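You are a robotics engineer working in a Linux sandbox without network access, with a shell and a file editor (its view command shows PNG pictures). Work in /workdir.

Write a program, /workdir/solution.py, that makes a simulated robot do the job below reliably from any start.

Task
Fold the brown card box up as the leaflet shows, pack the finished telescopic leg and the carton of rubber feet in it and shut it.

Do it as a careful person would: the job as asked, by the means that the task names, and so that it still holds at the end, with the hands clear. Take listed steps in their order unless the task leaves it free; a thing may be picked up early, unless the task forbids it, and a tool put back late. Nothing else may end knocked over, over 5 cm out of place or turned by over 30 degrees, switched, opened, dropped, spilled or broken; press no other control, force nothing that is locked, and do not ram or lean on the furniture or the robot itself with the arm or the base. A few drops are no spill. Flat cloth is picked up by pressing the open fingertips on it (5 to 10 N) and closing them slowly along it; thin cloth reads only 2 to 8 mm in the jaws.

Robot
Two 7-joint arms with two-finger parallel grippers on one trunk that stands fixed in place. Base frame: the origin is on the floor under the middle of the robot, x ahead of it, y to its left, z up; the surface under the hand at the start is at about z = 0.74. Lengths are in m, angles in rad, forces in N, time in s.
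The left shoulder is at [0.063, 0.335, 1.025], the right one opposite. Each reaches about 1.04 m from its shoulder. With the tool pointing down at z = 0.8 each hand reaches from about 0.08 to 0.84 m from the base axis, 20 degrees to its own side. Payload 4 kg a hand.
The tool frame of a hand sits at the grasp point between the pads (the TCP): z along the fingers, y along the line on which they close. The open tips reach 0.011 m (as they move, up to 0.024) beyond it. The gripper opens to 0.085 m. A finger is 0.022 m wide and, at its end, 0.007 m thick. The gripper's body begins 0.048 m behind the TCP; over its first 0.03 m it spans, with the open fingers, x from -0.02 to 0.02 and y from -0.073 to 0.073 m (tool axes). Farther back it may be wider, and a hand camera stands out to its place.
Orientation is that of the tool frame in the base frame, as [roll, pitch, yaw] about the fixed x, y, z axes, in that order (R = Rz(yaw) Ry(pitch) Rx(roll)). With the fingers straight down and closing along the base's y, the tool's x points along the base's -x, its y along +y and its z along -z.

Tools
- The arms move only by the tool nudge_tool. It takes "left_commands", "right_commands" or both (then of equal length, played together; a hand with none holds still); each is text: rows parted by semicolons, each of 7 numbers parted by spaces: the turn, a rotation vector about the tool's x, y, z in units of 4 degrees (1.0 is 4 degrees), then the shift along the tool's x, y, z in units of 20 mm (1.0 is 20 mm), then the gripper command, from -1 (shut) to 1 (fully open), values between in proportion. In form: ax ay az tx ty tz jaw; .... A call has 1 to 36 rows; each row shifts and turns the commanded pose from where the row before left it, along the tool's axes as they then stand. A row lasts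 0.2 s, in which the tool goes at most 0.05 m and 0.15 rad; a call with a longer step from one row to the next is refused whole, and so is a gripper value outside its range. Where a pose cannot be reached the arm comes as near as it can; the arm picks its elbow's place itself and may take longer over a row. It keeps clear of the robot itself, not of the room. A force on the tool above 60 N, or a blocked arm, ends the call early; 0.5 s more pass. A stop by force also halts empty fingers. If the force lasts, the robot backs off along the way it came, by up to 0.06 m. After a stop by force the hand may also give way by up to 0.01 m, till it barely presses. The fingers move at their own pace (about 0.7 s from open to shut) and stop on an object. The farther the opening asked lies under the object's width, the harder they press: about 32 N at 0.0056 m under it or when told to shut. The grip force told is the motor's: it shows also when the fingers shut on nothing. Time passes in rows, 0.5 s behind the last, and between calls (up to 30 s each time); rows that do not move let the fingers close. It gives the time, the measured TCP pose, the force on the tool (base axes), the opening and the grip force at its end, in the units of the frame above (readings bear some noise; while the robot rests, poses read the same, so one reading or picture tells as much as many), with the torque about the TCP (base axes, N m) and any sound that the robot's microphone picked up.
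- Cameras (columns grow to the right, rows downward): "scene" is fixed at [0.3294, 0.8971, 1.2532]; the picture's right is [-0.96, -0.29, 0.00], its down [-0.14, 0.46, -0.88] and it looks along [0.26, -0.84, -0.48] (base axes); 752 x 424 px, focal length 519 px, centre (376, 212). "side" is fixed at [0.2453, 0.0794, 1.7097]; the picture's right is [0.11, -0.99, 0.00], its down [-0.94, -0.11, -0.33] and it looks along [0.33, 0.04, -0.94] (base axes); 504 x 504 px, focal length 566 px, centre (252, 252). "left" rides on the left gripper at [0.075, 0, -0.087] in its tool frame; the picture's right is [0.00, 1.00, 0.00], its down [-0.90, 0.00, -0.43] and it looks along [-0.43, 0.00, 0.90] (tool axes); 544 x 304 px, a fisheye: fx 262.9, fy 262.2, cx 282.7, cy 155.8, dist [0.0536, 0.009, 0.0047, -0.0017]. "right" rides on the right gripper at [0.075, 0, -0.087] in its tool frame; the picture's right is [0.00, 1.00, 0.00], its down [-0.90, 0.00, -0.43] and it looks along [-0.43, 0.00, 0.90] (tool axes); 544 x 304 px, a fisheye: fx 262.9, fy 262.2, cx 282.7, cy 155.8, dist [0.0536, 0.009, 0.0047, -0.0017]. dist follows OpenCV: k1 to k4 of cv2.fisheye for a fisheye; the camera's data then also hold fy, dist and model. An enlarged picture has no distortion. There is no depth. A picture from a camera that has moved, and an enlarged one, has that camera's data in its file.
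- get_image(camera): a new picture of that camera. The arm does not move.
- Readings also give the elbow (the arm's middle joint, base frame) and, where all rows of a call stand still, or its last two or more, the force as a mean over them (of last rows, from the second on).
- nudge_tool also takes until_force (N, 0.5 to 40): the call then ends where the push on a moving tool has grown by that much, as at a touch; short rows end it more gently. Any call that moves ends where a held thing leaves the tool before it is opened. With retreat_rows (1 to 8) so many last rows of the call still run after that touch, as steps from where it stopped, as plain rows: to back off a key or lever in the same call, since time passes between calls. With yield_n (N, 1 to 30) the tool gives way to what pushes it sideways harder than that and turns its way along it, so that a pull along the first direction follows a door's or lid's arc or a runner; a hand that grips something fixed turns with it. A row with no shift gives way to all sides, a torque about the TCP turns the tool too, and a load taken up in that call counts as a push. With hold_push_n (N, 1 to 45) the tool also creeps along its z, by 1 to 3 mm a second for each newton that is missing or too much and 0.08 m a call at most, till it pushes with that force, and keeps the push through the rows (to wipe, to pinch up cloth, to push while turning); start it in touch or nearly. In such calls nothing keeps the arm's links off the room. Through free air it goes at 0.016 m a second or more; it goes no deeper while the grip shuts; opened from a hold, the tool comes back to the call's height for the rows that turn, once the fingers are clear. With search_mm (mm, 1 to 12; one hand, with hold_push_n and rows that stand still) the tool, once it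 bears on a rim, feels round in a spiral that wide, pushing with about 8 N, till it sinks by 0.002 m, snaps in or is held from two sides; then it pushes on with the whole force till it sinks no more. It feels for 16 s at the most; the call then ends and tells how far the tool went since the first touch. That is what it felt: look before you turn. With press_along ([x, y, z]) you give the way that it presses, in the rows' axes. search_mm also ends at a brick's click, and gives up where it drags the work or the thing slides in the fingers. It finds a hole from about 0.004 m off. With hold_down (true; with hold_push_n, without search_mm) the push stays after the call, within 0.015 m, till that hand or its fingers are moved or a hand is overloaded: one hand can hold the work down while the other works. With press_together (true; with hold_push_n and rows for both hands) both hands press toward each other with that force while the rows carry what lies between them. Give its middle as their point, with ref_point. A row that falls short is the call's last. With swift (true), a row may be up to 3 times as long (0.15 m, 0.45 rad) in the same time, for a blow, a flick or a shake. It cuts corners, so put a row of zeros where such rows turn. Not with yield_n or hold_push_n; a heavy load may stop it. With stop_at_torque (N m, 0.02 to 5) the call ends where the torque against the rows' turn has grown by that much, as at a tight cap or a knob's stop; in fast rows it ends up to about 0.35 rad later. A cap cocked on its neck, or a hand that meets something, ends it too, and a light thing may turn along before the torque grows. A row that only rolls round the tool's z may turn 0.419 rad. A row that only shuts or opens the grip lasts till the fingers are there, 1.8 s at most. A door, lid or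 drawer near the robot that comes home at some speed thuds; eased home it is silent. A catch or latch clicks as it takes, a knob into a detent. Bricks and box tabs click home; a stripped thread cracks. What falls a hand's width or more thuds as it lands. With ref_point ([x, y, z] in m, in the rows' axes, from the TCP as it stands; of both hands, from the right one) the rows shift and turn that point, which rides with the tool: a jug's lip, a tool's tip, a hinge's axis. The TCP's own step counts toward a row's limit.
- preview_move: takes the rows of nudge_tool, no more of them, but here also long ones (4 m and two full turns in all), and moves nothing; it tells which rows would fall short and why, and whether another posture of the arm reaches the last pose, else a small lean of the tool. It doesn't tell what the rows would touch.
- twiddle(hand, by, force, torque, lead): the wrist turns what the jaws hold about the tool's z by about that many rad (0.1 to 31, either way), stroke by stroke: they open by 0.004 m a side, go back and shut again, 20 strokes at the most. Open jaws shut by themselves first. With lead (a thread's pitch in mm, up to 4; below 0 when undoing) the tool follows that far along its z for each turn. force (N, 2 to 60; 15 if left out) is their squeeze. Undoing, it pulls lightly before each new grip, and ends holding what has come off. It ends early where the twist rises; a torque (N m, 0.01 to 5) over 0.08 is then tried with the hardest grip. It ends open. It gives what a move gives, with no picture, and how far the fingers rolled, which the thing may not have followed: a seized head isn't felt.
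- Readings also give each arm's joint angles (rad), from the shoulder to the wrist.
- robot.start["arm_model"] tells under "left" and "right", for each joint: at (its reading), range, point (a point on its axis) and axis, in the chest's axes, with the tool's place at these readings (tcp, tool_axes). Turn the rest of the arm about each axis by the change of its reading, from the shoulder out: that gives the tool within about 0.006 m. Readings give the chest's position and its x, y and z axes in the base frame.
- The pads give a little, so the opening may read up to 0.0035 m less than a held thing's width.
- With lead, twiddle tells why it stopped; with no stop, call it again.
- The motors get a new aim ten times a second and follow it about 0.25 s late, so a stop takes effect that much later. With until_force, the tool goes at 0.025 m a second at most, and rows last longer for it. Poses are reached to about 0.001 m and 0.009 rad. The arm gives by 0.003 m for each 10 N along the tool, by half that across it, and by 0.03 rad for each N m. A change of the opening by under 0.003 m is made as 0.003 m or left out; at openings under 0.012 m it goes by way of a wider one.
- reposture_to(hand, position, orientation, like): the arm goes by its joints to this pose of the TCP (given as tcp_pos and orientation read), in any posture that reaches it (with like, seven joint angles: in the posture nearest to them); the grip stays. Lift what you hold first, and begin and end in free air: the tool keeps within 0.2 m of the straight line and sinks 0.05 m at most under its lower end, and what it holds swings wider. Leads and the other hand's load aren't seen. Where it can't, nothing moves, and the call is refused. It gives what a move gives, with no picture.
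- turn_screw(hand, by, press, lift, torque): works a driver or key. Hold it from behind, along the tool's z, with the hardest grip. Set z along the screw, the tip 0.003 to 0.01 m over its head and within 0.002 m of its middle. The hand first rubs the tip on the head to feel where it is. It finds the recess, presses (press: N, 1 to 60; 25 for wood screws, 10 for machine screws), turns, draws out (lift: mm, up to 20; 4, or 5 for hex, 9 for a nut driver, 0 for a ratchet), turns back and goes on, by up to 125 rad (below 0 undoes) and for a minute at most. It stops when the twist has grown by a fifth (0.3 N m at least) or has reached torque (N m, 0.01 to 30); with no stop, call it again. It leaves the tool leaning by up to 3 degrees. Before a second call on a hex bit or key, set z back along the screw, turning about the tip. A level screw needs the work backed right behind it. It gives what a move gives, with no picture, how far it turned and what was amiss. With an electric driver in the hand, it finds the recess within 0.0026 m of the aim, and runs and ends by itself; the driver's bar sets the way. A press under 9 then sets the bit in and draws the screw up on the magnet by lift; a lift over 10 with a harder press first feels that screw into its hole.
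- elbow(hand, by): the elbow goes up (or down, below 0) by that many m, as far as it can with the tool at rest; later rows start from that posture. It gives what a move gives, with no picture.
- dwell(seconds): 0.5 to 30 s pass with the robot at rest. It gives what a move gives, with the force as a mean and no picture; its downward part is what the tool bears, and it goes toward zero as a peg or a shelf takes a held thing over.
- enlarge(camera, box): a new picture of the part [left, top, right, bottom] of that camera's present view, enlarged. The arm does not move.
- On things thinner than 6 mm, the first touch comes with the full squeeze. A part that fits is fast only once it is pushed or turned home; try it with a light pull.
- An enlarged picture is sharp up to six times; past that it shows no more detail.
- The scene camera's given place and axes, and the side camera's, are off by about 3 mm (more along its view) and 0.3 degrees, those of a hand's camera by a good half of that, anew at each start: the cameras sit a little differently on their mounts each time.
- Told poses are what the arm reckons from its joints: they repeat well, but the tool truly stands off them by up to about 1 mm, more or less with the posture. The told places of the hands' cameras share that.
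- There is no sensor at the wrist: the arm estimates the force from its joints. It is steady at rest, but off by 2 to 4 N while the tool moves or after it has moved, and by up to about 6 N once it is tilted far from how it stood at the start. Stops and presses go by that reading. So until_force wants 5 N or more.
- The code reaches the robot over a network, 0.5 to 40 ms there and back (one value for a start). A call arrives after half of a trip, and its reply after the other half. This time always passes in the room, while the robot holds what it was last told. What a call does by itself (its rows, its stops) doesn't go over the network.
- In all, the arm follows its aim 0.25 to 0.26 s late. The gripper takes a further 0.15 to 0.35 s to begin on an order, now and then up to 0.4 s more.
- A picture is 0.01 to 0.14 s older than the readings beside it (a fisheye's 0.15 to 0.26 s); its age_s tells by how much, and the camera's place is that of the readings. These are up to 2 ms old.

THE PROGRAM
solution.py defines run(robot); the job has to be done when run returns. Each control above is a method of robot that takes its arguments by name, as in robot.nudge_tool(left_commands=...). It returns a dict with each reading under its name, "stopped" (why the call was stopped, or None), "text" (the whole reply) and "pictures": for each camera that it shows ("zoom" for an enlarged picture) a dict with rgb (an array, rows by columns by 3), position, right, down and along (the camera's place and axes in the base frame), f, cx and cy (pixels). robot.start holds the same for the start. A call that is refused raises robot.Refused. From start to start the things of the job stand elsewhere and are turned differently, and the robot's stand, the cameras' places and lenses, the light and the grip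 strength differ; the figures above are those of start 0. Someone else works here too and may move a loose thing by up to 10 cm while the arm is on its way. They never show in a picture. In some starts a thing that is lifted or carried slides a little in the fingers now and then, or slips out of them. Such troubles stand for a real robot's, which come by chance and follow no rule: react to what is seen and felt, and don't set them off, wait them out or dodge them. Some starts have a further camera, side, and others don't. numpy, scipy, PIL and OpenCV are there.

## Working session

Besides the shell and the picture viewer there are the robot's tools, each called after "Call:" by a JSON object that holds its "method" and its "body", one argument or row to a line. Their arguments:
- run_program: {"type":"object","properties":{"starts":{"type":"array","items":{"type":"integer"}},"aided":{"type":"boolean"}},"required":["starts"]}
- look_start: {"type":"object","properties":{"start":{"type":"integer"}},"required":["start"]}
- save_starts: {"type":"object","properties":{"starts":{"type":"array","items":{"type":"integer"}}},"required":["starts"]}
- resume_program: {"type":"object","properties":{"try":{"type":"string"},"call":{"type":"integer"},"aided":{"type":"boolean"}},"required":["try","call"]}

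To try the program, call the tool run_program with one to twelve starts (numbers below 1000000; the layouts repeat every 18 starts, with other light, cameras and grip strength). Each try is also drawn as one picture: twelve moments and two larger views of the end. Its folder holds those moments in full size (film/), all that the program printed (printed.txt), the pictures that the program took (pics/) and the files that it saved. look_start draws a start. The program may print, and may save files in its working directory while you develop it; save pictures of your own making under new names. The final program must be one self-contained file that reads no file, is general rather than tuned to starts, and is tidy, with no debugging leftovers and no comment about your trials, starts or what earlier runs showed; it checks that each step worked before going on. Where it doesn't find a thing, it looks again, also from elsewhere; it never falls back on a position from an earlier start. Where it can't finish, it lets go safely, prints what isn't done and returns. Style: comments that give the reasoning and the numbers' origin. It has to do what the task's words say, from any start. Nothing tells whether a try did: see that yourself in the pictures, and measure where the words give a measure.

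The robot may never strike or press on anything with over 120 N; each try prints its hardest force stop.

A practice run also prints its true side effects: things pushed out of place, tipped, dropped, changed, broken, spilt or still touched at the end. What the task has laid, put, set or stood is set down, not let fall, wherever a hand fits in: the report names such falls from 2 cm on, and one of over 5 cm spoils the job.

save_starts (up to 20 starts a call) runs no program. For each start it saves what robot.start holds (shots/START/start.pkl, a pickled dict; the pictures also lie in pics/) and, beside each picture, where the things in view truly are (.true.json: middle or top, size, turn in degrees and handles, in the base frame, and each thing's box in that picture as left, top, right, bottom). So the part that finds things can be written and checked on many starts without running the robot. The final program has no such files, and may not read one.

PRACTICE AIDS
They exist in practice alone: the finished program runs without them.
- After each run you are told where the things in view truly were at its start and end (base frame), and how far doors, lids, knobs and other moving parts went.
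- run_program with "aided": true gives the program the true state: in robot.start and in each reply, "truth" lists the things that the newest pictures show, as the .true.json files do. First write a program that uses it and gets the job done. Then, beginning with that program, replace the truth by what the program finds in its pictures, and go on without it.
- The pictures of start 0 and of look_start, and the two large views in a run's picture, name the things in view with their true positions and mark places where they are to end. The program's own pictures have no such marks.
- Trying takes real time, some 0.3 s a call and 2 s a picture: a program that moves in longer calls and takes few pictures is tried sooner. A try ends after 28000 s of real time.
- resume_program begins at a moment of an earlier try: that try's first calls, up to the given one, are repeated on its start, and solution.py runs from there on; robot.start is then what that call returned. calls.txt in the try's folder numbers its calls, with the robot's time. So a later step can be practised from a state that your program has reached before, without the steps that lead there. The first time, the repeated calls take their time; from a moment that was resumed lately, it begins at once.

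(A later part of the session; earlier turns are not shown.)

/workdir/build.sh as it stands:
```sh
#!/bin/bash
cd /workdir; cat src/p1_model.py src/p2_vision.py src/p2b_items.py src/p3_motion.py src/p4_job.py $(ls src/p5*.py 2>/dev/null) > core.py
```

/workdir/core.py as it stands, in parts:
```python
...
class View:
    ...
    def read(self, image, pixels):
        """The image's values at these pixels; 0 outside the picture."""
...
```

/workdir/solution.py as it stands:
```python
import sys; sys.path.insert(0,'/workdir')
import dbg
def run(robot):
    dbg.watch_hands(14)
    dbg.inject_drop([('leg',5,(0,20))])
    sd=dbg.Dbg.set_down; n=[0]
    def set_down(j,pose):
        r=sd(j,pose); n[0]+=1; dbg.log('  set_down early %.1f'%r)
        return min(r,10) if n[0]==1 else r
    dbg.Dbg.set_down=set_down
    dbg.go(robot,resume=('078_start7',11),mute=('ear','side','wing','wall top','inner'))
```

```bash
cd /workdir && cat runs/085_start7/log.txt | cut -c1-170 | tail -70
```

```text
  loc 425 [379.5 188.   39.4] err [-2.2 -1.3 -0.1] hits 223 0.93 x1 bw 35/36
   leg search 432 63 true [ 385. -185.  760.   81.    0.] err [ 2. -4. -2.  3.  0.]
   leg search 438 62 true [ 385. -185.  760.   81.    0.] err [ 2. -1. -2.  3.  0.]
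   leg fit 438 56 true [ 385. -185.  760.   81.    0.] err [ 0.5  1.  -1.5 -0.   0.5]
   leg fit 442 57 true [ 385. -185.  760.   81.    0.] err [ 0.5  1.  -1.5 -0.5  0.5]
  inhand 446 fin [-0.7 -0.2 15.6] tilt 0 w 16.0
  loc 453 [380.  192.3  39.5] err [ 0.9  1.7 -0. ] hits 358 0.99 x1 bw 35/36
   leg fit 453 59 true [380. 187. 826. 129.   0.] err [0.9 0.8 3.  0.4 3.7]
INJECT leg 5 (0, 20)
  inhand 455 fin [-2.6  0.1 13.7] tilt 19 w 16.0
  set_down early 19.1
  loc 465 [380.6 192.5  39.8] err [1.2 1.4 0.2] hits 355 0.95 x1 bw 36/36
   leg fit 465 43 true [397. 229. 775. 130.  19.] err [  7.6  -6.8 -21.    0.3 -19. ]
PRINT leg and carton packed: not yet as it should be
   leg search 471 51 true [397. 229. 775. 130.  19.] err [  8.  -1. -17.  -4. -19.]
   leg search 477 54 true [397. 229. 775. 130.  19.] err [  5.  -1. -17.  -4. -19.]
   leg fit 477 31 true [397. 229. 775. 130.  19.] err [  8.5  -4.  -14.5  -4.  -16.5]
   leg search 477 62 true [397. 229. 775. 130.  19.] err [  5.  -4. -17.  -4. -19.]
   leg fit 477 32 true [397. 229. 775. 130.  19.] err [  8.5  -3.5 -13.   -4.5 -17. ]
   leg search 482 47 true [397. 229. 775. 130.  19.] err [  2.   2. -17.  -4. -19.]
   leg search 488 51 true [397. 229. 775. 130.  19.] err [  2.  -1. -17.  -4. -19.]
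   leg fit 488 39 true [397. 229. 775. 130.  19.] err [  7.5   1.5 -24.   -6.  -15.5]
   leg fit 492 29 true [397. 229. 775. 130.  19.] err [ 23.   -9.  -24.   -5.5 -15.5]
PRINT leg and carton packed: the leg has moved
   leg search 507 50 true [397. 229. 775. 130.  19.] err [  8.  -1. -17.  -4. -19.]
   leg search 513 54 true [397. 229. 775. 130.  19.] err [  5.  -1. -17.  -4. -19.]
   leg fit 513 39 true [397. 229. 775. 130.  19.] err [ 11.   -5.  -20.5  -6.5  -8.5]
   leg search 513 61 true [397. 229. 775. 130.  19.] err [  5.  -4. -17.   2. -19.]
   leg fit 513 37 true [397. 229. 775. 130.  19.] err [ 10.   -3.5 -17.5  -7.  -14.5]
   leg search 518 48 true [397. 229. 775. 130.  19.] err [  2.   2. -17.  -4. -19.]
   leg search 524 51 true [397. 229. 775. 130.  19.] err [  2.  -1. -17.  -4. -19.]
   leg fit 524 40 true [397. 229. 775. 130.  19.] err [  6.5   1.  -22.5  -5.   -6.5]
   leg fit 528 40 true [397. 229. 775. 130.  19.] err [  5.5  -6.  -22.5  -1.   -6.5]
  inhand 532 fin [ 8.4  0.1 -6.8] tilt 7 w 15.6
  loc 539 [380.7 192.5  39.6] err [ 1.2  1.2 -0. ] hits 366 0.99 x1 bw 35/36
   leg fit 539 40 true [371. 200. 847. 129.   7.] err [  4.8 -10.8 -10.6   0.5  -6.8]
  inhand 541 fin [ 7.1  0.4 -8.7] tilt 16 w 15.6
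  set_down early -0.4
  loc 546 [380.4 191.8  39.6] err [0.8 1.  0.1] hits 273 0.96 x1 bw 36/36
   leg fit 546 55 true [402. 225. 754. 129.   0.] err [-0.6  1.9  0.   0.1  0. ]
PRINT leg and carton packed: not yet as it should be
   leg search 552 52 true [402. 225. 754. 129.   0.] err [ 0.  0.  4. -3.  0.]
   leg search 558 53 true [402. 225. 754. 129.   0.] err [ 0.  3.  4. -3.  0.]
   leg fit 558 57 true [402. 225. 754. 129.   0.] err [-0.5  1.  -3.   0.   0.5]
   leg fit 562 57 true [402. 225. 754. 129.   0.] err [ 0.   1.  -3.   0.   0.5]
  inhand 566 fin [ 0.   0.  13.7] tilt 1 w 16.0
  loc 573 [381.1 193.5  39.4] err [ 1.   1.7 -0.1] hits 370 0.99 x1 bw 35/36
   leg fit 573 59 true [380. 191. 828. 130.   1.] err [ 0.7  1.2 -0.5 -0.4  0.2]
  set_down early -2.3
  loc 580 [381.5 193.1  39.5] err [ 1.   1.1 -0. ] hits 289 0.98 x1 bw 36/36
   leg fit 580 57 true [410. 216. 754. 130.   0.] err [ 0.   1.2  0.  -0.5  0. ]
   carton search 586 70 true [ 324. -172.  760.   81.    0.] err [ 0.  1. -2.  3.  0.]
   carton search 592 52 true [ 324. -172.  760.   81.    0.] err [ 3.  1. -2.  3.  0.]
   carton fit 592 53 true [ 324. -172.  760.   81.    0.] err [-1.   0.5 -0.5  0.  12. ]
   carton fit 596 39 true [ 324. -172.  760.   81.    0.] err [-2.   0.  -0.5  0.  12. ]
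  inhand 600 car [4.4 0.5 9.4] tilt 0 w 63.2
  loc 607 [381.8 192.1  39.5] err [ 0.6  0.2 -0.1] hits 387 0.98 x1 bw 35/36
  set_down early 0.7
  loc 614 [382.3 192.1  39.6] err [ 1.  -0.2  0. ] hits 255 0.99 x1 bw 36/36
   leg fit 614 55 true [410. 216. 754. 130.   0.] err [ 1.3  0.2  0.  -0.4  0. ]
   carton fit 614 73 true [377. 188. 754. 129.   0.] err [0.8 0.4 0.5 0.1 0. ]
  done 614 L(152 200 200)F(-1 1 -0)w0G23 R(-10 2 179)F(-1 1 -0)w76G0  box -1 1 1 0 bw=36 fw=90 lf=58
  worst gap 157@408 joint 7lj4@419 elbowy -319@590 j6 16@598
== step 12 lid shut call 614 t=962 real=163
  loc 623 [381.5 191.6  39.4] err [ 0.1 -0.1 -0.2] hits 204 0.92 x1 bw 35/36
  loc 633 [380.1 188.7  38.1] err [ 0.1 -0.7  0.1] hits 242 0.99 x1 f 57/58 l 60/61
  loc 650 [377.  186.2  37.7] err [ 0.1  0.2 -0.1] hits 531 0.99 x1 bw 87/88 f 88/87 l 90/92
  done 650 L(90 161 169)F(-1 1 -1)w0G23 R(-130 -124 170)F(-1 0 -0)w0G16  box -0 -0 1 0 bw=88 fw=90 l=92 lf=87
  worst gap 182@637 joint 22lj4@645 elbowy -234@617 j6 22@638
== end call 650 real=201
```

```bash
cd /workdir && ./build.sh; cp core.py solution.py && cp core.py core_086.py && python3 -c "import ast;ast.parse(open('solution.py').read())" && grep -n "open(\|import " solution.py
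```

```text
10:import copy
11:import itertools
12:import re
14:import cv2
15:import numpy as np
16:from scipy.spatial.transform import Rotation
```

Call:
{"method": "run_program", "body": {
  "starts": [136,137,138,139,140,141,142,143,144,145,146,147]
}}

```text
start 136: the program ran to its end; ended at 856 s after 511 calls; force stops 0; side effects: none; picture: runs/086_start136/film.png
truly, at the start (base frame, m): brown card box middle [0.43, 0.218, 0.741], turned -82.0 degrees; finished telescopic leg middle [0.378, -0.178, 0.76], turned 128.0 degrees; brown card box inside top [0.432, 0.218, 0.743], turned -82.0 degrees; carton of rubber feet middle [0.429, -0.143, 0.76], turned 128.0 degrees; brown card box back wall middle [0.522, 0.231, 0.741], turned to -0.0 degrees (shut 90.0, open 0.0); brown card box left back ear middle [0.504, 0.352, 0.741], turned to 0.0 degrees (shut 90.0, open 0.0); brown card box left side middle [0.413, 0.34, 0.741], turned to -0.0 degrees (shut 90.0, open 0.0); brown card box lid middle [0.609, 0.243, 0.741], turned to -0.0 degrees (shut 90.0, open 0.0); brown card box front wall middle [0.338, 0.205, 0.741], turned to -0.0 degrees (shut 90.0, open 0.0); brown card box left lid wing middle [0.597, 0.354, 0.741], turned to 0.0 degrees (shut 90.0, open 0.0); brown card box right back ear middle [0.539, 0.109, 0.741], turned to 0.0 degrees (shut 90.0, open 0.0); brown card box left front ear middle [0.321, 0.327, 0.741], turned to -0.0 degrees (shut 90.0, open 0.0); brown card box right side middle [0.447, 0.096, 0.741], turned to -0.0 degrees (shut 90.0, open 0.0); order board middle [0.399, -0.153, 0.752], turned 38.0 degrees; brown card box wall top middle [0.308, 0.2, 0.741], turned to -0.0 degrees (shut 90.0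, open 0.0); brown card box right lid wing middle [0.628, 0.133, 0.741], turned to 0.0 degrees (shut 90.0, open 0.0)
truly, at the end (base frame, m): brown card box middle [0.408, 0.188, 0.741], turned -50.0 degrees; finished telescopic leg middle [0.434, 0.211, 0.754], turned 129.0 degrees; brown card box inside top [0.409, 0.189, 0.743], turned -50.0 degrees; carton of rubber feet middle [0.391, 0.177, 0.754], turned 130.0 degrees; brown card box left back ear middle [0.414, 0.28, 0.768], turned to 89.5 degrees (shut 90.0, open 0.0); brown card box left lid wing middle [0.352, 0.262, 0.776], turned to 88.1 degrees (shut 90.0, open 0.0); brown card box wall top middle [0.359, 0.148, 0.795], turned to 87.7 degrees (shut 90.0, open 0.0); brown card box left side middle [0.346, 0.262, 0.768], turned to 89.9 degrees (shut 90.0, open 0.0); brown card box right lid wing middle [0.47, 0.119, 0.776], turned to 88.1 degrees (shut 90.0, open 0.0); brown card box right side middle [0.469, 0.114, 0.768], turned to 89.9 degrees (shut 90.0, open 0.0); brown card box lid flap middle [0.365, 0.153, 0.774], turned to 88.0 degrees (shut 90.0, open 0.0); brown card box front wall middle [0.356, 0.145, 0.768], turned to 89.5 degrees (shut 90.0, open 0.0); brown card box inner wall middle [0.362, 0.15, 0.769], turned to 91.6 degrees (shut 90.0, open 0.0); brown card box lid middle [0.413, 0.193, 0.795], turned to 91.7 degrees (shut 90.0, open 0.0); brown card box back wall middle [0.46, 0.231, 0.768], turned to 87.5 degrees (shut 90.0, open 0.0); order board middle [0.399, -0.153, 0.752], turned 38.0 degrees
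truly, parts that move: brown card box back wall turns from 90 (shut) to 0 (open) degrees: -0 at the start, -1.3 to 90.5 on the way, 87.5 at the end; brown card box left back ear turns from 90 (shut) to 0 (open) degrees: 0 at the start, -30.9 to 148.7 on the way, 89.5 at the end; brown card box left side turns from 90 (shut) to 0 (open) degrees: -0 at the start, -0 to 147.6 on the way, 89.9 at the end; brown card box lid turns from 90 (shut) to 0 (open) degrees: -0 at the start, -0.5 to 91.7 on the way, 91.7 at the end; brown card box front wall turns from 90 (shut) to 0 (open) degrees: -0 at the start, -0 to 90.7 on the way, 89.5 at the end; brown card box left lid wing turns from 90 (shut) to 0 (open) degrees: 0 at the start, -0.1 to 149.1 on the way, 88.1 at the end; brown card box right back ear turns from 90 (shut) to 0 (open) degrees: 0 at the start, -27.9 to 152.5 on the way, 89.5 at the end; brown card box left front ear turns from 90 (shut) to 0 (open) degrees: -0 at the start, -31 to 151 on the way, 89.6 at the end
The box is folded, packed and shut.

start 137: the program ran to its end; ended at 849 s after 508 calls; force stops 0; side effects: none; picture: runs/086_start137/film.png
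truly, at the start (base frame, m): brown card box middle [0.515, 0.115, 0.742], turned -74.0 degrees; finished telescopic leg middle [0.445, -0.154, 0.76], turned -74.0 degrees; brown card box inside top [0.516, 0.115, 0.743], turned -74.0 degrees; carton of rubber feet middle [0.385, -0.167, 0.76], turned -73.0 degrees; brown card box left side middle [0.481, 0.233, 0.742], turned to -0.0 degrees (shut 90.0, open 0.0); brown card box back wall middle [0.604, 0.141, 0.742], turned to 0.0 degrees (shut 90.0, open 0.0); brown card box left back ear middle [0.57, 0.259, 0.741], turned to 0.0 degrees (shut 90.0, open 0.0); brown card box front wall middle [0.425, 0.089, 0.742], turned to -0.0 degrees (shut 90.0, open 0.0); brown card box left front ear middle [0.392, 0.208, 0.742], turned to -0.0 degrees (shut 90.0, open 0.0); brown card box wall top middle [0.396, 0.081, 0.741], turned to 0.0 degrees (shut 90.0, open 0.0); order board middle [0.416, -0.169, 0.752], turned -163.0 degrees; brown card box lid middle [0.689, 0.165, 0.742], turned to -0.0 degrees (shut 90.0, open 0.0); brown card box right side middle [0.549, -0.003, 0.742], turned to -0.0 degrees (shut 90.0, open 0.0); brown card box inner wall middle [0.368, 0.073, 0.741], turned to 0.0 degrees (shut 90.0, open 0.0); brown card box left lid wing middle [0.661, 0.273, 0.742], turned to 0.0 degrees (shut 90.0, open 0.0); brown card box right back ear middle [0.638, 0.022, 0.741], turned to 0.0 degrees (shut 90.0, open 0.0)
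truly, at the end (base frame, m): brown card box middle [0.408, 0.189, 0.741], turned -50.0 degrees; finished telescopic leg middle [0.433, 0.212, 0.754], turned -51.0 degrees; brown card box inside top [0.409, 0.19, 0.743], turned -50.0 degrees; carton of rubber feet middle [0.4, 0.181, 0.754], turned -50.0 degrees; brown card box left back ear middle [0.414, 0.281, 0.768], turned to 89.7 degrees (shut 90.0, open 0.0); brown card box left lid wing middle [0.352, 0.262, 0.776], turned to 88.0 degrees (shut 90.0, open 0.0); brown card box wall top middle [0.359, 0.148, 0.795], turned to 78.7 degrees (shut 90.0, open 0.0); brown card box left side middle [0.346, 0.263, 0.768], turned to 89.2 degrees (shut 90.0, open 0.0); brown card box right lid wing middle [0.47, 0.12, 0.776], turned to 87.9 degrees (shut 90.0, open 0.0); brown card box lid flap middle [0.366, 0.153, 0.774], turned to 88.2 degrees (shut 90.0, open 0.0); brown card box front wall middle [0.357, 0.146, 0.768], turned to 89.6 degrees (shut 90.0, open 0.0); brown card box right side middle [0.47, 0.114, 0.768], turned to 89.2 degrees (shut 90.0, open 0.0); brown card box inner wall middle [0.362, 0.15, 0.77], turned to 100.3 degrees (shut 90.0, open 0.0); brown card box lid middle [0.414, 0.193, 0.796], turned to 91.5 degrees (shut 90.0, open 0.0); brown card box back wall middle [0.46, 0.232, 0.768], turned to 87.6 degrees (shut 90.0, open 0.0); brown card box left front ear middle [0.316, 0.2, 0.768], turned to 89.6 degrees (shut 90.0, open 0.0)
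truly, parts that move: brown card box left side turns from 90 (shut) to 0 (open) degrees: -0 at the start, -0 to 148.3 on the way, 89.2 at the end; brown card box back wall turns from 90 (shut) to 0 (open) degrees: 0 at the start, -1.3 to 90.5 on the way, 87.6 at the end; brown card box left back ear turns from 90 (shut) to 0 (open) degrees: 0 at the start, -33.7 to 148.9 on the way, 89.7 at the end; brown card box front wall turns from 90 (shut) to 0 (open) degrees: -0 at the start, -0 to 91.2 on the way, 89.6 at the end; brown card box left front ear turns from 90 (shut) to 0 (open) degrees: -0 at the start, -33.7 to 148.9 on the way, 89.6 at the end; brown card box wall top turns from 90 (shut) to 0 (open) degrees: 0 at the start, -6.5 to 86.7 on the way, 78.7 at the end; brown card box lid turns from 90 (shut) to 0 (open) degrees: -0 at the start, -0.4 to 91.5 on the way, 91.5 at the end; brown card box right side turns from 90 (shut) to 0 (open) degrees: -0 at the start, -0 to 146.1 on the way, 89.2 at the end
The box is folded, packed and shut.

start 138: the program ran to its end; ended at 877 s after 529 calls; force stops 0; side effects: none; picture: runs/086_start138/film.png
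truly, at the start (base frame, m): brown card box middle [0.535, 0.185, 0.741], turned -35.0 degrees; finished telescopic leg middle [0.457, -0.14, 0.76], turned -66.0 degrees; brown card box inside top [0.536, 0.186, 0.743], turned -35.0 degrees; carton of rubber feet middle [0.399, -0.162, 0.76], turned -66.0 degrees; brown card box back wall middle [0.588, 0.261, 0.741], turned to -0.0 degrees (shut 90.0, open 0.0); brown card box left back ear middle [0.486, 0.331, 0.741], turned to 0.0 degrees (shut 90.0, open 0.0); brown card box lid middle [0.638, 0.334, 0.741], turned to -0.0 degrees (shut 90.0, open 0.0); brown card box left lid wing middle [0.547, 0.4, 0.741], turned to 0.0 degrees (shut 90.0, open 0.0); brown card box left side middle [0.433, 0.255, 0.741], turned to -0.0 degrees (shut 90.0, open 0.0); brown card box lid flap middle [0.685, 0.403, 0.741], turned to 0.0 degrees (shut 90.0, open 0.0); brown card box right back ear middle [0.688, 0.191, 0.741], turned to 0.0 degrees (shut 90.0, open 0.0); brown card box right lid wing middle [0.731, 0.273, 0.741], turned to 0.0 degrees (shut 90.0, open 0.0); order board middle [0.431, -0.159, 0.752], turned -156.0 degrees; brown card box front wall middle [0.482, 0.108, 0.741], turned to -0.0 degrees (shut 90.0, open 0.0); brown card box right side middle [0.636, 0.115, 0.741], turned to -0.0 degrees (shut 90.0, open 0.0); brown card box left front ear middle [0.381, 0.178, 0.741], turned to -0.0 degrees (shut 90.0, open 0.0)
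truly, at the end (base frame, m): brown card box middle [0.409, 0.19, 0.741], turned -50.0 degrees; finished telescopic leg middle [0.436, 0.214, 0.754], turned -50.0 degrees; brown card box inside top [0.411, 0.191, 0.743], turned -50.0 degrees; carton of rubber feet middle [0.401, 0.183, 0.754], turned -50.0 degrees; brown card box left back ear middle [0.415, 0.282, 0.768], turned to 89.5 degrees (shut 90.0, open 0.0); brown card box left lid wing middle [0.353, 0.264, 0.776], turned to 88.1 degrees (shut 90.0, open 0.0); brown card box wall top middle [0.36, 0.149, 0.795], turned to 88.1 degrees (shut 90.0, open 0.0); brown card box left side middle [0.348, 0.264, 0.768], turned to 89.9 degrees (shut 90.0, open 0.0); brown card box right lid wing middle [0.471, 0.121, 0.776], turned to 88.0 degrees (shut 90.0, open 0.0); brown card box lid flap middle [0.367, 0.155, 0.776], turned to 88.5 degrees (shut 90.0, open 0.0); brown card box front wall middle [0.358, 0.147, 0.768], turned to 89.5 degrees (shut 90.0, open 0.0); brown card box right side middle [0.471, 0.116, 0.768], turned to 89.8 degrees (shut 90.0, open 0.0); brown card box inner wall middle [0.363, 0.152, 0.769], turned to 91.1 degrees (shut 90.0, open 0.0); brown card box lid middle [0.415, 0.195, 0.796], turned to 91.0 degrees (shut 90.0, open 0.0); brown card box back wall middle [0.461, 0.233, 0.768], turned to 87.5 degrees (shut 90.0, open 0.0); order board middle [0.43, -0.159, 0.752], turned -156.0 degrees
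truly, parts that move: brown card box back wall turns from 90 (shut) to 0 (open) degrees: -0 at the start, -1.5 to 90.8 on the way, 87.5 at the end; brown card box left back ear turns from 90 (shut) to 0 (open) degrees: 0 at the start, -31.6 to 148.8 on the way, 89.5 at the end; brown card box lid turns from 90 (shut) to 0 (open) degrees: -0 at the start, -0.6 to 91 on the way, 91 at the end; brown card box left lid wing turns from 90 (shut) to 0 (open) degrees: 0 at the start, -0.1 to 150.9 on the way, 88.1 at the end; brown card box left side turns from 90 (shut) to 0 (open) degrees: -0 at the start, -0 to 147.8 on the way, 89.9 at the end; brown card box lid flap turns from 90 (shut) to 0 (open) degrees: 0 at the start, 0 to 106.8 on the way, 88.5 at the end; brown card box right back ear turns from 90 (shut) to 0 (open) degrees: 0 at the start, -27.6 to 148.9 on the way, 89.5 at the end; brown card box right lid wing turns from 90 (shut) to 0 (open) degrees: 0 at the start, 0 to 148 on the way, 88 at the end
The box is folded, packed and shut.

start 139: the program ran to its end; ended at 871 s after 526 calls; force stops 0; side effects: none; picture: runs/086_start139/film.png
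truly, at the start (base frame, m): brown card box middle [0.378, 0.11, 0.741], turned -76.0 degrees; finished telescopic leg middle [0.379, -0.23, 0.76], turned -156.0 degrees; brown card box inside top [0.379, 0.111, 0.743], turned -76.0 degrees; carton of rubber feet middle [0.358, -0.172, 0.76], turned -156.0 degrees; order board middle [0.361, -0.203, 0.752], turned 114.0 degrees; brown card box back wall middle [0.468, 0.133, 0.741], turned to -0.0 degrees (shut 90.0, open 0.0); brown card box left back ear middle [0.437, 0.252, 0.741], turned to 0.0 degrees (shut 90.0, open 0.0); brown card box lid middle [0.553, 0.155, 0.741], turned to -0.0 degrees (shut 90.0, open 0.0); brown card box left side middle [0.347, 0.23, 0.741], turned to 0.0 degrees (shut 90.0, open 0.0); brown card box right back ear middle [0.498, 0.014, 0.741], turned to 0.0 degrees (shut 90.0, open 0.0); brown card box left lid wing middle [0.528, 0.264, 0.741], turned to 0.0 degrees (shut 90.0, open 0.0); brown card box right side middle [0.408, -0.009, 0.741], turned to 0.0 degrees (shut 90.0, open 0.0); brown card box front wall middle [0.287, 0.087, 0.741], turned to -0.0 degrees (shut 90.0, open 0.0); brown card box right lid wing middle [0.584, 0.048, 0.741], turned to 0.0 degrees (shut 90.0, open 0.0); brown card box left front ear middle [0.257, 0.206, 0.741], turned to -0.0 degrees (shut 90.0, open 0.0); brown card box right front ear middle [0.319, -0.032, 0.741], turned to -0.0 degrees (shut 90.0, open 0.0)
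truly, at the end (base frame, m): brown card box middle [0.406, 0.189, 0.741], turned -50.0 degrees; finished telescopic leg middle [0.434, 0.211, 0.754], turned 130.0 degrees; brown card box inside top [0.408, 0.19, 0.743], turned -50.0 degrees; carton of rubber feet middle [0.399, 0.182, 0.754], turned 130.0 degrees; brown card box left back ear middle [0.412, 0.281, 0.768], turned to 89.5 degrees (shut 90.0, open 0.0); brown card box left lid wing middle [0.35, 0.262, 0.775], turned to 88.1 degrees (shut 90.0, open 0.0); brown card box wall top middle [0.358, 0.148, 0.795], turned to 87.1 degrees (shut 90.0, open 0.0); brown card box left side middle [0.344, 0.263, 0.768], turned to 89.6 degrees (shut 90.0, open 0.0); brown card box right lid wing middle [0.469, 0.12, 0.775], turned to 88.0 degrees (shut 90.0, open 0.0); brown card box front wall middle [0.355, 0.146, 0.768], turned to 89.5 degrees (shut 90.0, open 0.0); brown card box lid flap middle [0.364, 0.153, 0.773], turned to 87.7 degrees (shut 90.0, open 0.0); brown card box right side middle [0.469, 0.115, 0.768], turned to 89.4 degrees (shut 90.0, open 0.0); brown card box inner wall middle [0.361, 0.15, 0.769], turned to 92.1 degrees (shut 90.0, open 0.0); brown card box lid middle [0.412, 0.193, 0.795], turned to 91.9 degrees (shut 90.0, open 0.0); brown card box back wall middle [0.458, 0.232, 0.768], turned to 87.6 degrees (shut 90.0, open 0.0); brown card box right back ear middle [0.498, 0.178, 0.768], turned to 89.4 degrees (shut 90.0, open 0.0)
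truly, parts that move: brown card box back wall turns from 90 (shut) to 0 (open) degrees: -0 at the start, -0.4 to 90.6 on the way, 87.6 at the end; brown card box left back ear turns from 90 (shut) to 0 (open) degrees: 0 at the start, -39.7 to 149.9 on the way, 89.5 at the end; brown card box lid turns from 90 (shut) to 0 (open) degrees: -0 at the start, -0.6 to 91.9 on the way, 91.9 at the end; brown card box left side turns from 90 (shut) to 0 (open) degrees: 0 at the start, 0 to 149.7 on the way, 89.6 at the end; brown card box right back ear turns from 90 (shut) to 0 (open) degrees: 0 at the start, -27.9 to 149.3 on the way, 89.4 at the end; brown card box left lid wing turns from 90 (shut) to 0 (open) degrees: 0 at the start, -0.1 to 151 on the way, 88.1 at the end; brown card box right side turns from 90 (shut) to 0 (open) degrees: 0 at the start, -0.1 to 146.8 on the way, 89.4 at the end; brown card box front wall turns from 90 (shut) to 0 (open) degrees: -0 at the start, -0 to 90.7 on the way, 89.5 at the end
front wall up and locked: not yet as it should be
The box is folded, packed and shut.

start 140: the program ran to its end; ended at 889 s after 544 calls; force stops 0; side effects: none; picture: runs/086_start140/film.png
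truly, at the start (base frame, m): brown card box middle [0.479, 0.122, 0.741], turned -19.0 degrees; finished telescopic leg middle [0.405, -0.173, 0.76], turned 84.0 degrees; brown card box inside top [0.48, 0.123, 0.743], turned -19.0 degrees; carton of rubber feet middle [0.467, -0.184, 0.76], turned 84.0 degrees; brown card box back wall middle [0.51, 0.21, 0.741], turned to -0.0 degrees (shut 90.0, open 0.0); brown card box lid middle [0.538, 0.293, 0.741], turned to -0.0 degrees (shut 90.0, open 0.0); brown card box left back ear middle [0.393, 0.249, 0.741], turned to 0.0 degrees (shut 90.0, open 0.0); brown card box left lid wing middle [0.434, 0.332, 0.741], turned to 0.0 degrees (shut 90.0, open 0.0); brown card box left side middle [0.363, 0.162, 0.741], turned to -0.0 degrees (shut 90.0, open 0.0); brown card box lid flap middle [0.566, 0.372, 0.741], turned to 0.0 degrees (shut 90.0, open 0.0); order board middle [0.438, -0.171, 0.752], turned -6.0 degrees; brown card box right back ear middle [0.626, 0.169, 0.741], turned to 0.0 degrees (shut 90.0, open 0.0); brown card box right lid wing middle [0.645, 0.259, 0.741], turned to 0.0 degrees (shut 90.0, open 0.0); brown card box right side middle [0.596, 0.081, 0.741], turned to -0.0 degrees (shut 90.0, open 0.0); brown card box front wall middle [0.449, 0.033, 0.741], turned to -0.0 degrees (shut 90.0, open 0.0); brown card box left front ear middle [0.333, 0.074, 0.741], turned to -0.0 degrees (shut 90.0, open 0.0)
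truly, at the end (base frame, m): brown card box middle [0.411, 0.191, 0.741], turned -50.0 degrees; finished telescopic leg middle [0.436, 0.215, 0.754], turned 130.0 degrees; brown card box inside top [0.412, 0.192, 0.743], turned -50.0 degrees; carton of rubber feet middle [0.402, 0.184, 0.754], turned 130.0 degrees; brown card box left back ear middle [0.416, 0.283, 0.768], turned to 89.5 degrees (shut 90.0, open 0.0); brown card box left lid wing middle [0.354, 0.264, 0.775], turned to 88.1 degrees (shut 90.0, open 0.0); brown card box wall top middle [0.362, 0.15, 0.795], turned to 85.5 degrees (shut 90.0, open 0.0); brown card box left side middle [0.349, 0.265, 0.768], turned to 89.9 degrees (shut 90.0, open 0.0); brown card box right lid wing middle [0.474, 0.123, 0.775], turned to 88.1 degrees (shut 90.0, open 0.0); brown card box front wall middle [0.36, 0.148, 0.768], turned to 89.5 degrees (shut 90.0, open 0.0); brown card box lid flap middle [0.369, 0.155, 0.773], turned to 87.5 degrees (shut 90.0, open 0.0); brown card box right side middle [0.473, 0.117, 0.768], turned to 89.9 degrees (shut 90.0, open 0.0); brown card box inner wall middle [0.365, 0.152, 0.769], turned to 93.7 degrees (shut 90.0, open 0.0); brown card box lid middle [0.416, 0.196, 0.795], turned to 92.2 degrees (shut 90.0, open 0.0); brown card box back wall middle [0.463, 0.235, 0.768], turned to 87.6 degrees (shut 90.0, open 0.0); order board middle [0.438, -0.171, 0.752], turned -6.0 degrees
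truly, parts that move: brown card box back wall turns from 90 (shut) to 0 (open) degrees: -0 at the start, -0.9 to 90.6 on the way, 87.6 at the end; brown card box lid turns from 90 (shut) to 0 (open) degrees: -0 at the start, -0.4 to 92.2 on the way, 92.2 at the end; brown card box left back ear turns from 90 (shut) to 0 (open) degrees: 0 at the start, -41.8 to 150.5 on the way, 89.5 at the end; brown card box left lid wing turns from 90 (shut) to 0 (open) degrees: 0 at the start, -0.1 to 149.7 on the way, 88.1 at the end; brown card box left side turns from 90 (shut) to 0 (open) degrees: -0 at the start, -0 to 150.2 on the way, 89.9 at the end; brown card box lid flap turns from 90 (shut) to 0 (open) degrees: 0 at the start, 0 to 106.8 on the way, 87.5 at the end; brown card box right back ear turns from 90 (shut) to 0 (open) degrees: 0 at the start, -30.3 to 151.1 on the way, 89.5 at the end; brown card box right lid wing turns from 90 (shut) to 0 (open) degrees: 0 at the start, 0 to 150.5 on the way, 88.1 at the end
The box is folded, packed and shut.

start 141: the program ran to its end; ended at 888 s after 548 calls; force stops 0; side effects: none; picture: runs/086_start141/film.png
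truly, at the start (base frame, m): brown card box middle [0.41, 0.184, 0.741], turned -3.0 degrees; finished telescopic leg middle [0.492, -0.14, 0.76], turned -87.0 degrees; brown card box inside top [0.41, 0.185, 0.743], turned -3.0 degrees; carton of rubber feet middle [0.43, -0.139, 0.76], turned -87.0 degrees; order board middle [0.461, -0.148, 0.752], turned -177.0 degrees; brown card box right back ear middle [0.538, 0.268, 0.741], turned to 0.0 degrees (shut 90.0, open 0.0); brown card box back wall middle [0.415, 0.277, 0.741], turned to -0.0 degrees (shut 90.0, open 0.0); brown card box right side middle [0.532, 0.176, 0.741], turned to -0.0 degrees (shut 90.0, open 0.0); brown card box right lid wing middle [0.532, 0.361, 0.741], turned to 0.0 degrees (shut 90.0, open 0.0); brown card box lid middle [0.421, 0.365, 0.741], turned to -0.0 degrees (shut 90.0, open 0.0); brown card box right front ear middle [0.527, 0.084, 0.741], turned to -0.0 degrees (shut 90.0, open 0.0); brown card box front wall middle [0.404, 0.09, 0.741], turned to -0.0 degrees (shut 90.0, open 0.0); brown card box left back ear middle [0.292, 0.283, 0.741], turned to 0.0 degrees (shut 90.0, open 0.0); brown card box lid flap middle [0.426, 0.448, 0.741], turned to 0.0 degrees (shut 90.0, open 0.0); brown card box left side middle [0.287, 0.191, 0.741], turned to -0.0 degrees (shut 90.0, open 0.0); brown card box wall top middle [0.402, 0.061, 0.741], turned to -0.0 degrees (shut 90.0, open 0.0)
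truly, at the end (base frame, m): brown card box middle [0.41, 0.191, 0.741], turned -51.0 degrees; finished telescopic leg middle [0.438, 0.217, 0.754], turned -51.0 degrees; brown card box inside top [0.411, 0.192, 0.743], turned -51.0 degrees; carton of rubber feet middle [0.409, 0.19, 0.754], turned -50.0 degrees; brown card box left back ear middle [0.416, 0.283, 0.768], turned to 89.5 degrees (shut 90.0, open 0.0); brown card box left lid wing middle [0.354, 0.265, 0.776], turned to 88.0 degrees (shut 90.0, open 0.0); brown card box wall top middle [0.361, 0.151, 0.795], turned to 85.2 degrees (shut 90.0, open 0.0); brown card box left side middle [0.349, 0.266, 0.768], turned to 89.7 degrees (shut 90.0, open 0.0); brown card box right lid wing middle [0.472, 0.122, 0.776], turned to 87.9 degrees (shut 90.0, open 0.0); brown card box lid flap middle [0.367, 0.156, 0.774], turned to 88.0 degrees (shut 90.0, open 0.0); brown card box front wall middle [0.358, 0.149, 0.768], turned to 89.5 degrees (shut 90.0, open 0.0); brown card box right side middle [0.472, 0.116, 0.768], turned to 89.4 degrees (shut 90.0, open 0.0); brown card box inner wall middle [0.364, 0.153, 0.769], turned to 94.0 degrees (shut 90.0, open 0.0); brown card box lid middle [0.416, 0.196, 0.795], turned to 91.7 degrees (shut 90.0, open 0.0); brown card box back wall middle [0.462, 0.234, 0.768], turned to 87.5 degrees (shut 90.0, open 0.0); order board middle [0.46, -0.148, 0.752], turned -177.0 degrees
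truly, parts that move: brown card box right back ear turns from 90 (shut) to 0 (open) degrees: 0 at the start, -27.9 to 151 on the way, 89.4 at the end; brown card box back wall turns from 90 (shut) to 0 (open) degrees: -0 at the start, -0.9 to 90.5 on the way, 87.5 at the end; brown card box right side turns from 90 (shut) to 0 (open) degrees: -0 at the start, -0 to 146.7 on the way, 89.4 at the end; brown card box right lid wing turns from 90 (shut) to 0 (open) degrees: 0 at the start, 0 to 146.9 on the way, 87.9 at the end; brown card box lid turns from 90 (shut) to 0 (open) degrees: -0 at the start, -0.6 to 91.7 on the way, 91.7 at the end; brown card box right front ear turns from 90 (shut) to 0 (open) degrees: -0 at the start, -27.9 to 149.6 on the way, 89.6 at the end; brown card box front wall turns from 90 (shut) to 0 (open) degrees: -0 at the start, -0 to 91 on the way, 89.5 at the end; brown card box left back ear turns from 90 (shut) to 0 (open) degrees: 0 at the start, -43 to 149.6 on the way, 89.5 at the end
The box is folded, packed and shut.

start 142: the program ran to its end; ended at 853 s after 509 calls; force stops 0; side effects: none; picture: runs/086_start142/film.png
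truly, at the start (base frame, m): brown card box middle [0.469, 0.198, 0.741], turned -95.0 degrees; finished telescopic leg middle [0.434, -0.115, 0.76], turned 18.0 degrees; brown card box inside top [0.47, 0.198, 0.743], turned -95.0 degrees; carton of rubber feet middle [0.45, -0.175, 0.76], turned 18.0 degrees; order board middle [0.45, -0.143, 0.752], turned -72.0 degrees; brown card box back wall middle [0.562, 0.19, 0.741], turned to -0.0 degrees (shut 90.0, open 0.0); brown card box right back ear middle [0.55, 0.068, 0.741], turned to 0.0 degrees (shut 90.0, open 0.0); brown card box right side middle [0.458, 0.076, 0.741], turned to -0.0 degrees (shut 90.0, open 0.0); brown card box left side middle [0.479, 0.321, 0.741], turned to -0.0 degrees (shut 90.0, open 0.0); brown card box front wall middle [0.376, 0.206, 0.741], turned to -0.0 degrees (shut 90.0, open 0.0); brown card box left back ear middle [0.572, 0.313, 0.741], turned to 0.0 degrees (shut 90.0, open 0.0); brown card box lid middle [0.649, 0.183, 0.741], turned to -0.0 degrees (shut 90.0, open 0.0); brown card box right lid wing middle [0.643, 0.071, 0.741], turned to 0.0 degrees (shut 90.0, open 0.0); brown card box wall top middle [0.346, 0.209, 0.741], turned to -0.0 degrees (shut 90.0, open 0.0); brown card box right front ear middle [0.366, 0.084, 0.741], turned to -0.0 degrees (shut 90.0, open 0.0); brown card box left front ear middle [0.387, 0.329, 0.741], turned to -0.0 degrees (shut 90.0, open 0.0)
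truly, at the end (base frame, m): brown card box middle [0.408, 0.19, 0.741], turned -50.0 degrees; finished telescopic leg middle [0.437, 0.213, 0.754], turned -50.0 degrees; brown card box inside top [0.409, 0.191, 0.743], turned -50.0 degrees; carton of rubber feet middle [0.401, 0.185, 0.754], turned -50.0 degrees; brown card box left back ear middle [0.413, 0.283, 0.768], turned to 89.6 degrees (shut 90.0, open 0.0); brown card box left lid wing middle [0.351, 0.264, 0.776], turned to 87.9 degrees (shut 90.0, open 0.0); brown card box wall top middle [0.359, 0.15, 0.795], turned to 79.3 degrees (shut 90.0, open 0.0); brown card box left side middle [0.346, 0.265, 0.768], turned to 89.2 degrees (shut 90.0, open 0.0); brown card box right lid wing middle [0.47, 0.121, 0.776], turned to 87.9 degrees (shut 90.0, open 0.0); brown card box lid flap middle [0.365, 0.155, 0.775], turned to 88.6 degrees (shut 90.0, open 0.0); brown card box front wall middle [0.356, 0.147, 0.768], turned to 89.6 degrees (shut 90.0, open 0.0); brown card box right side middle [0.47, 0.116, 0.768], turned to 89.2 degrees (shut 90.0, open 0.0); brown card box inner wall middle [0.362, 0.152, 0.77], turned to 99.8 degrees (shut 90.0, open 0.0); brown card box lid middle [0.413, 0.195, 0.796], turned to 91.0 degrees (shut 90.0, open 0.0); brown card box back wall middle [0.46, 0.233, 0.768], turned to 87.6 degrees (shut 90.0, open 0.0); brown card box left front ear middle [0.316, 0.202, 0.768], turned to 89.6 degrees (shut 90.0, open 0.0)
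truly, parts that move: brown card box back wall turns from 90 (shut) to 0 (open) degrees: -0 at the start, -0.7 to 90.6 on the way, 87.6 at the end; brown card box right back ear turns from 90 (shut) to 0 (open) degrees: 0 at the start, -26.3 to 151.3 on the way, 89.6 at the end; brown card box right side turns from 90 (shut) to 0 (open) degrees: -0 at the start, -0 to 145.8 on the way, 89.2 at the end; brown card box left side turns from 90 (shut) to 0 (open) degrees: -0 at the start, -0 to 148.9 on the way, 89.2 at the end; brown card box front wall turns from 90 (shut) to 0 (open) degrees: -0 at the start, -0 to 91.1 on the way, 89.6 at the end; brown card box left back ear turns from 90 (shut) to 0 (open) degrees: 0 at the start, -36.6 to 148.5 on the way, 89.6 at the end; brown card box lid turns from 90 (shut) to 0 (open) degrees: -0 at the start, -0.4 to 91 on the way, 91 at the end; brown card box right lid wing turns from 90 (shut) to 0 (open) degrees: 0 at the start, 0 to 147.4 on the way, 87.9 at the end
The box is folded, packed and shut.

start 143: the program ran to its end; ended at 905 s after 550 calls; force stops 0; side effects: none; picture: runs/086_start143/film.png
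truly, at the start (base frame, m): brown card box middle [0.527, 0.189, 0.741], turned -7.0 degrees; finished telescopic leg middle [0.462, -0.165, 0.76], turned 4.0 degrees; brown card box inside top [0.527, 0.19, 0.743], turned -7.0 degrees; carton of rubber feet middle [0.462, -0.227, 0.76], turned 4.0 degrees; order board middle [0.47, -0.196, 0.752], turned -86.0 degrees; brown card box inner wall middle [0.508, 0.037, 0.741], turned to 0.0 degrees (shut 90.0, open 0.0); brown card box wall top middle [0.512, 0.066, 0.741], turned to -0.0 degrees (shut 90.0, open 0.0); brown card box left back ear middle [0.416, 0.295, 0.741], turned to 0.0 degrees (shut 90.0, open 0.0); brown card box back wall middle [0.538, 0.281, 0.741], turned to -0.0 degrees (shut 90.0, open 0.0); brown card box left side middle [0.404, 0.204, 0.741], turned to -0.0 degrees (shut 90.0, open 0.0); brown card box front wall middle [0.515, 0.096, 0.741], turned to -0.0 degrees (shut 90.0, open 0.0); brown card box left lid wing middle [0.438, 0.385, 0.741], turned to 0.0 degrees (shut 90.0, open 0.0); brown card box right front ear middle [0.638, 0.082, 0.741], turned to -0.0 degrees (shut 90.0, open 0.0); brown card box lid middle [0.549, 0.369, 0.741], turned to -0.0 degrees (shut 90.0, open 0.0); brown card box left front ear middle [0.393, 0.112, 0.741], turned to -0.0 degrees (shut 90.0, open 0.0); brown card box right back ear middle [0.66, 0.266, 0.741], turned to 0.0 degrees (shut 90.0, open 0.0)
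truly, at the end (base frame, m): brown card box middle [0.407, 0.19, 0.741], turned -50.0 degrees; finished telescopic leg middle [0.435, 0.214, 0.754], turned -50.0 degrees; brown card box inside top [0.408, 0.191, 0.743], turned -50.0 degrees; carton of rubber feet middle [0.4, 0.183, 0.754], turned -49.0 degrees; brown card box left back ear middle [0.413, 0.283, 0.768], turned to 89.5 degrees (shut 90.0, open 0.0); brown card box left lid wing middle [0.351, 0.264, 0.776], turned to 88.0 degrees (shut 90.0, open 0.0); brown card box wall top middle [0.359, 0.149, 0.795], turned to 85.4 degrees (shut 90.0, open 0.0); brown card box left side middle [0.345, 0.264, 0.768], turned to 89.8 degrees (shut 90.0, open 0.0); brown card box right lid wing middle [0.47, 0.122, 0.776], turned to 88.0 degrees (shut 90.0, open 0.0); brown card box lid flap middle [0.365, 0.155, 0.774], turned to 88.0 degrees (shut 90.0, open 0.0); brown card box front wall middle [0.356, 0.147, 0.768], turned to 89.5 degrees (shut 90.0, open 0.0); brown card box right side middle [0.469, 0.116, 0.768], turned to 89.5 degrees (shut 90.0, open 0.0); brown card box inner wall middle [0.361, 0.152, 0.769], turned to 93.8 degrees (shut 90.0, open 0.0); brown card box lid middle [0.413, 0.195, 0.795], turned to 91.6 degrees (shut 90.0, open 0.0); brown card box back wall middle [0.459, 0.234, 0.768], turned to 87.5 degrees (shut 90.0, open 0.0); brown card box right back ear middle [0.499, 0.179, 0.768], turned to 89.5 degrees (shut 90.0, open 0.0)
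truly, parts that move: brown card box inner wall turns from 90 (shut) to 0 (open) degrees: 0 at the start, -9.3 to 109.4 on the way, 93.8 at the end; brown card box wall top turns from 90 (shut) to 0 (open) degrees: -0 at the start, -6.4 to 98.4 on the way, 85.4 at the end; brown card box left back ear turns from 90 (shut) to 0 (open) degrees: 0 at the start, -38 to 151.5 on the way, 89.5 at the end; brown card box back wall turns from 90 (shut) to 0 (open) degrees: -0 at the start, -0.7 to 90.5 on the way, 87.5 at the end; brown card box left side turns from 90 (shut) to 0 (open) degrees: -0 at the start, -0 to 149.3 on the way, 89.8 at the end; brown card box front wall turns from 90 (shut) to 0 (open) degrees: -0 at the start, -0 to 90.6 on the way, 89.5 at the end; brown card box left lid wing turns from 90 (shut) to 0 (open) degrees: 0 at the start, -0.1 to 151.1 on the way, 88 at the end; brown card box right front ear turns from 90 (shut) to 0 (open) degrees: -0 at the start, -27.9 to 150.2 on the way, 89.6 at the end
The box is folded, packed and shut.

start 144: the program ran to its end; ended at 886 s after 526 calls; force stops 0; side effects: none; picture: runs/086_start144/film.png
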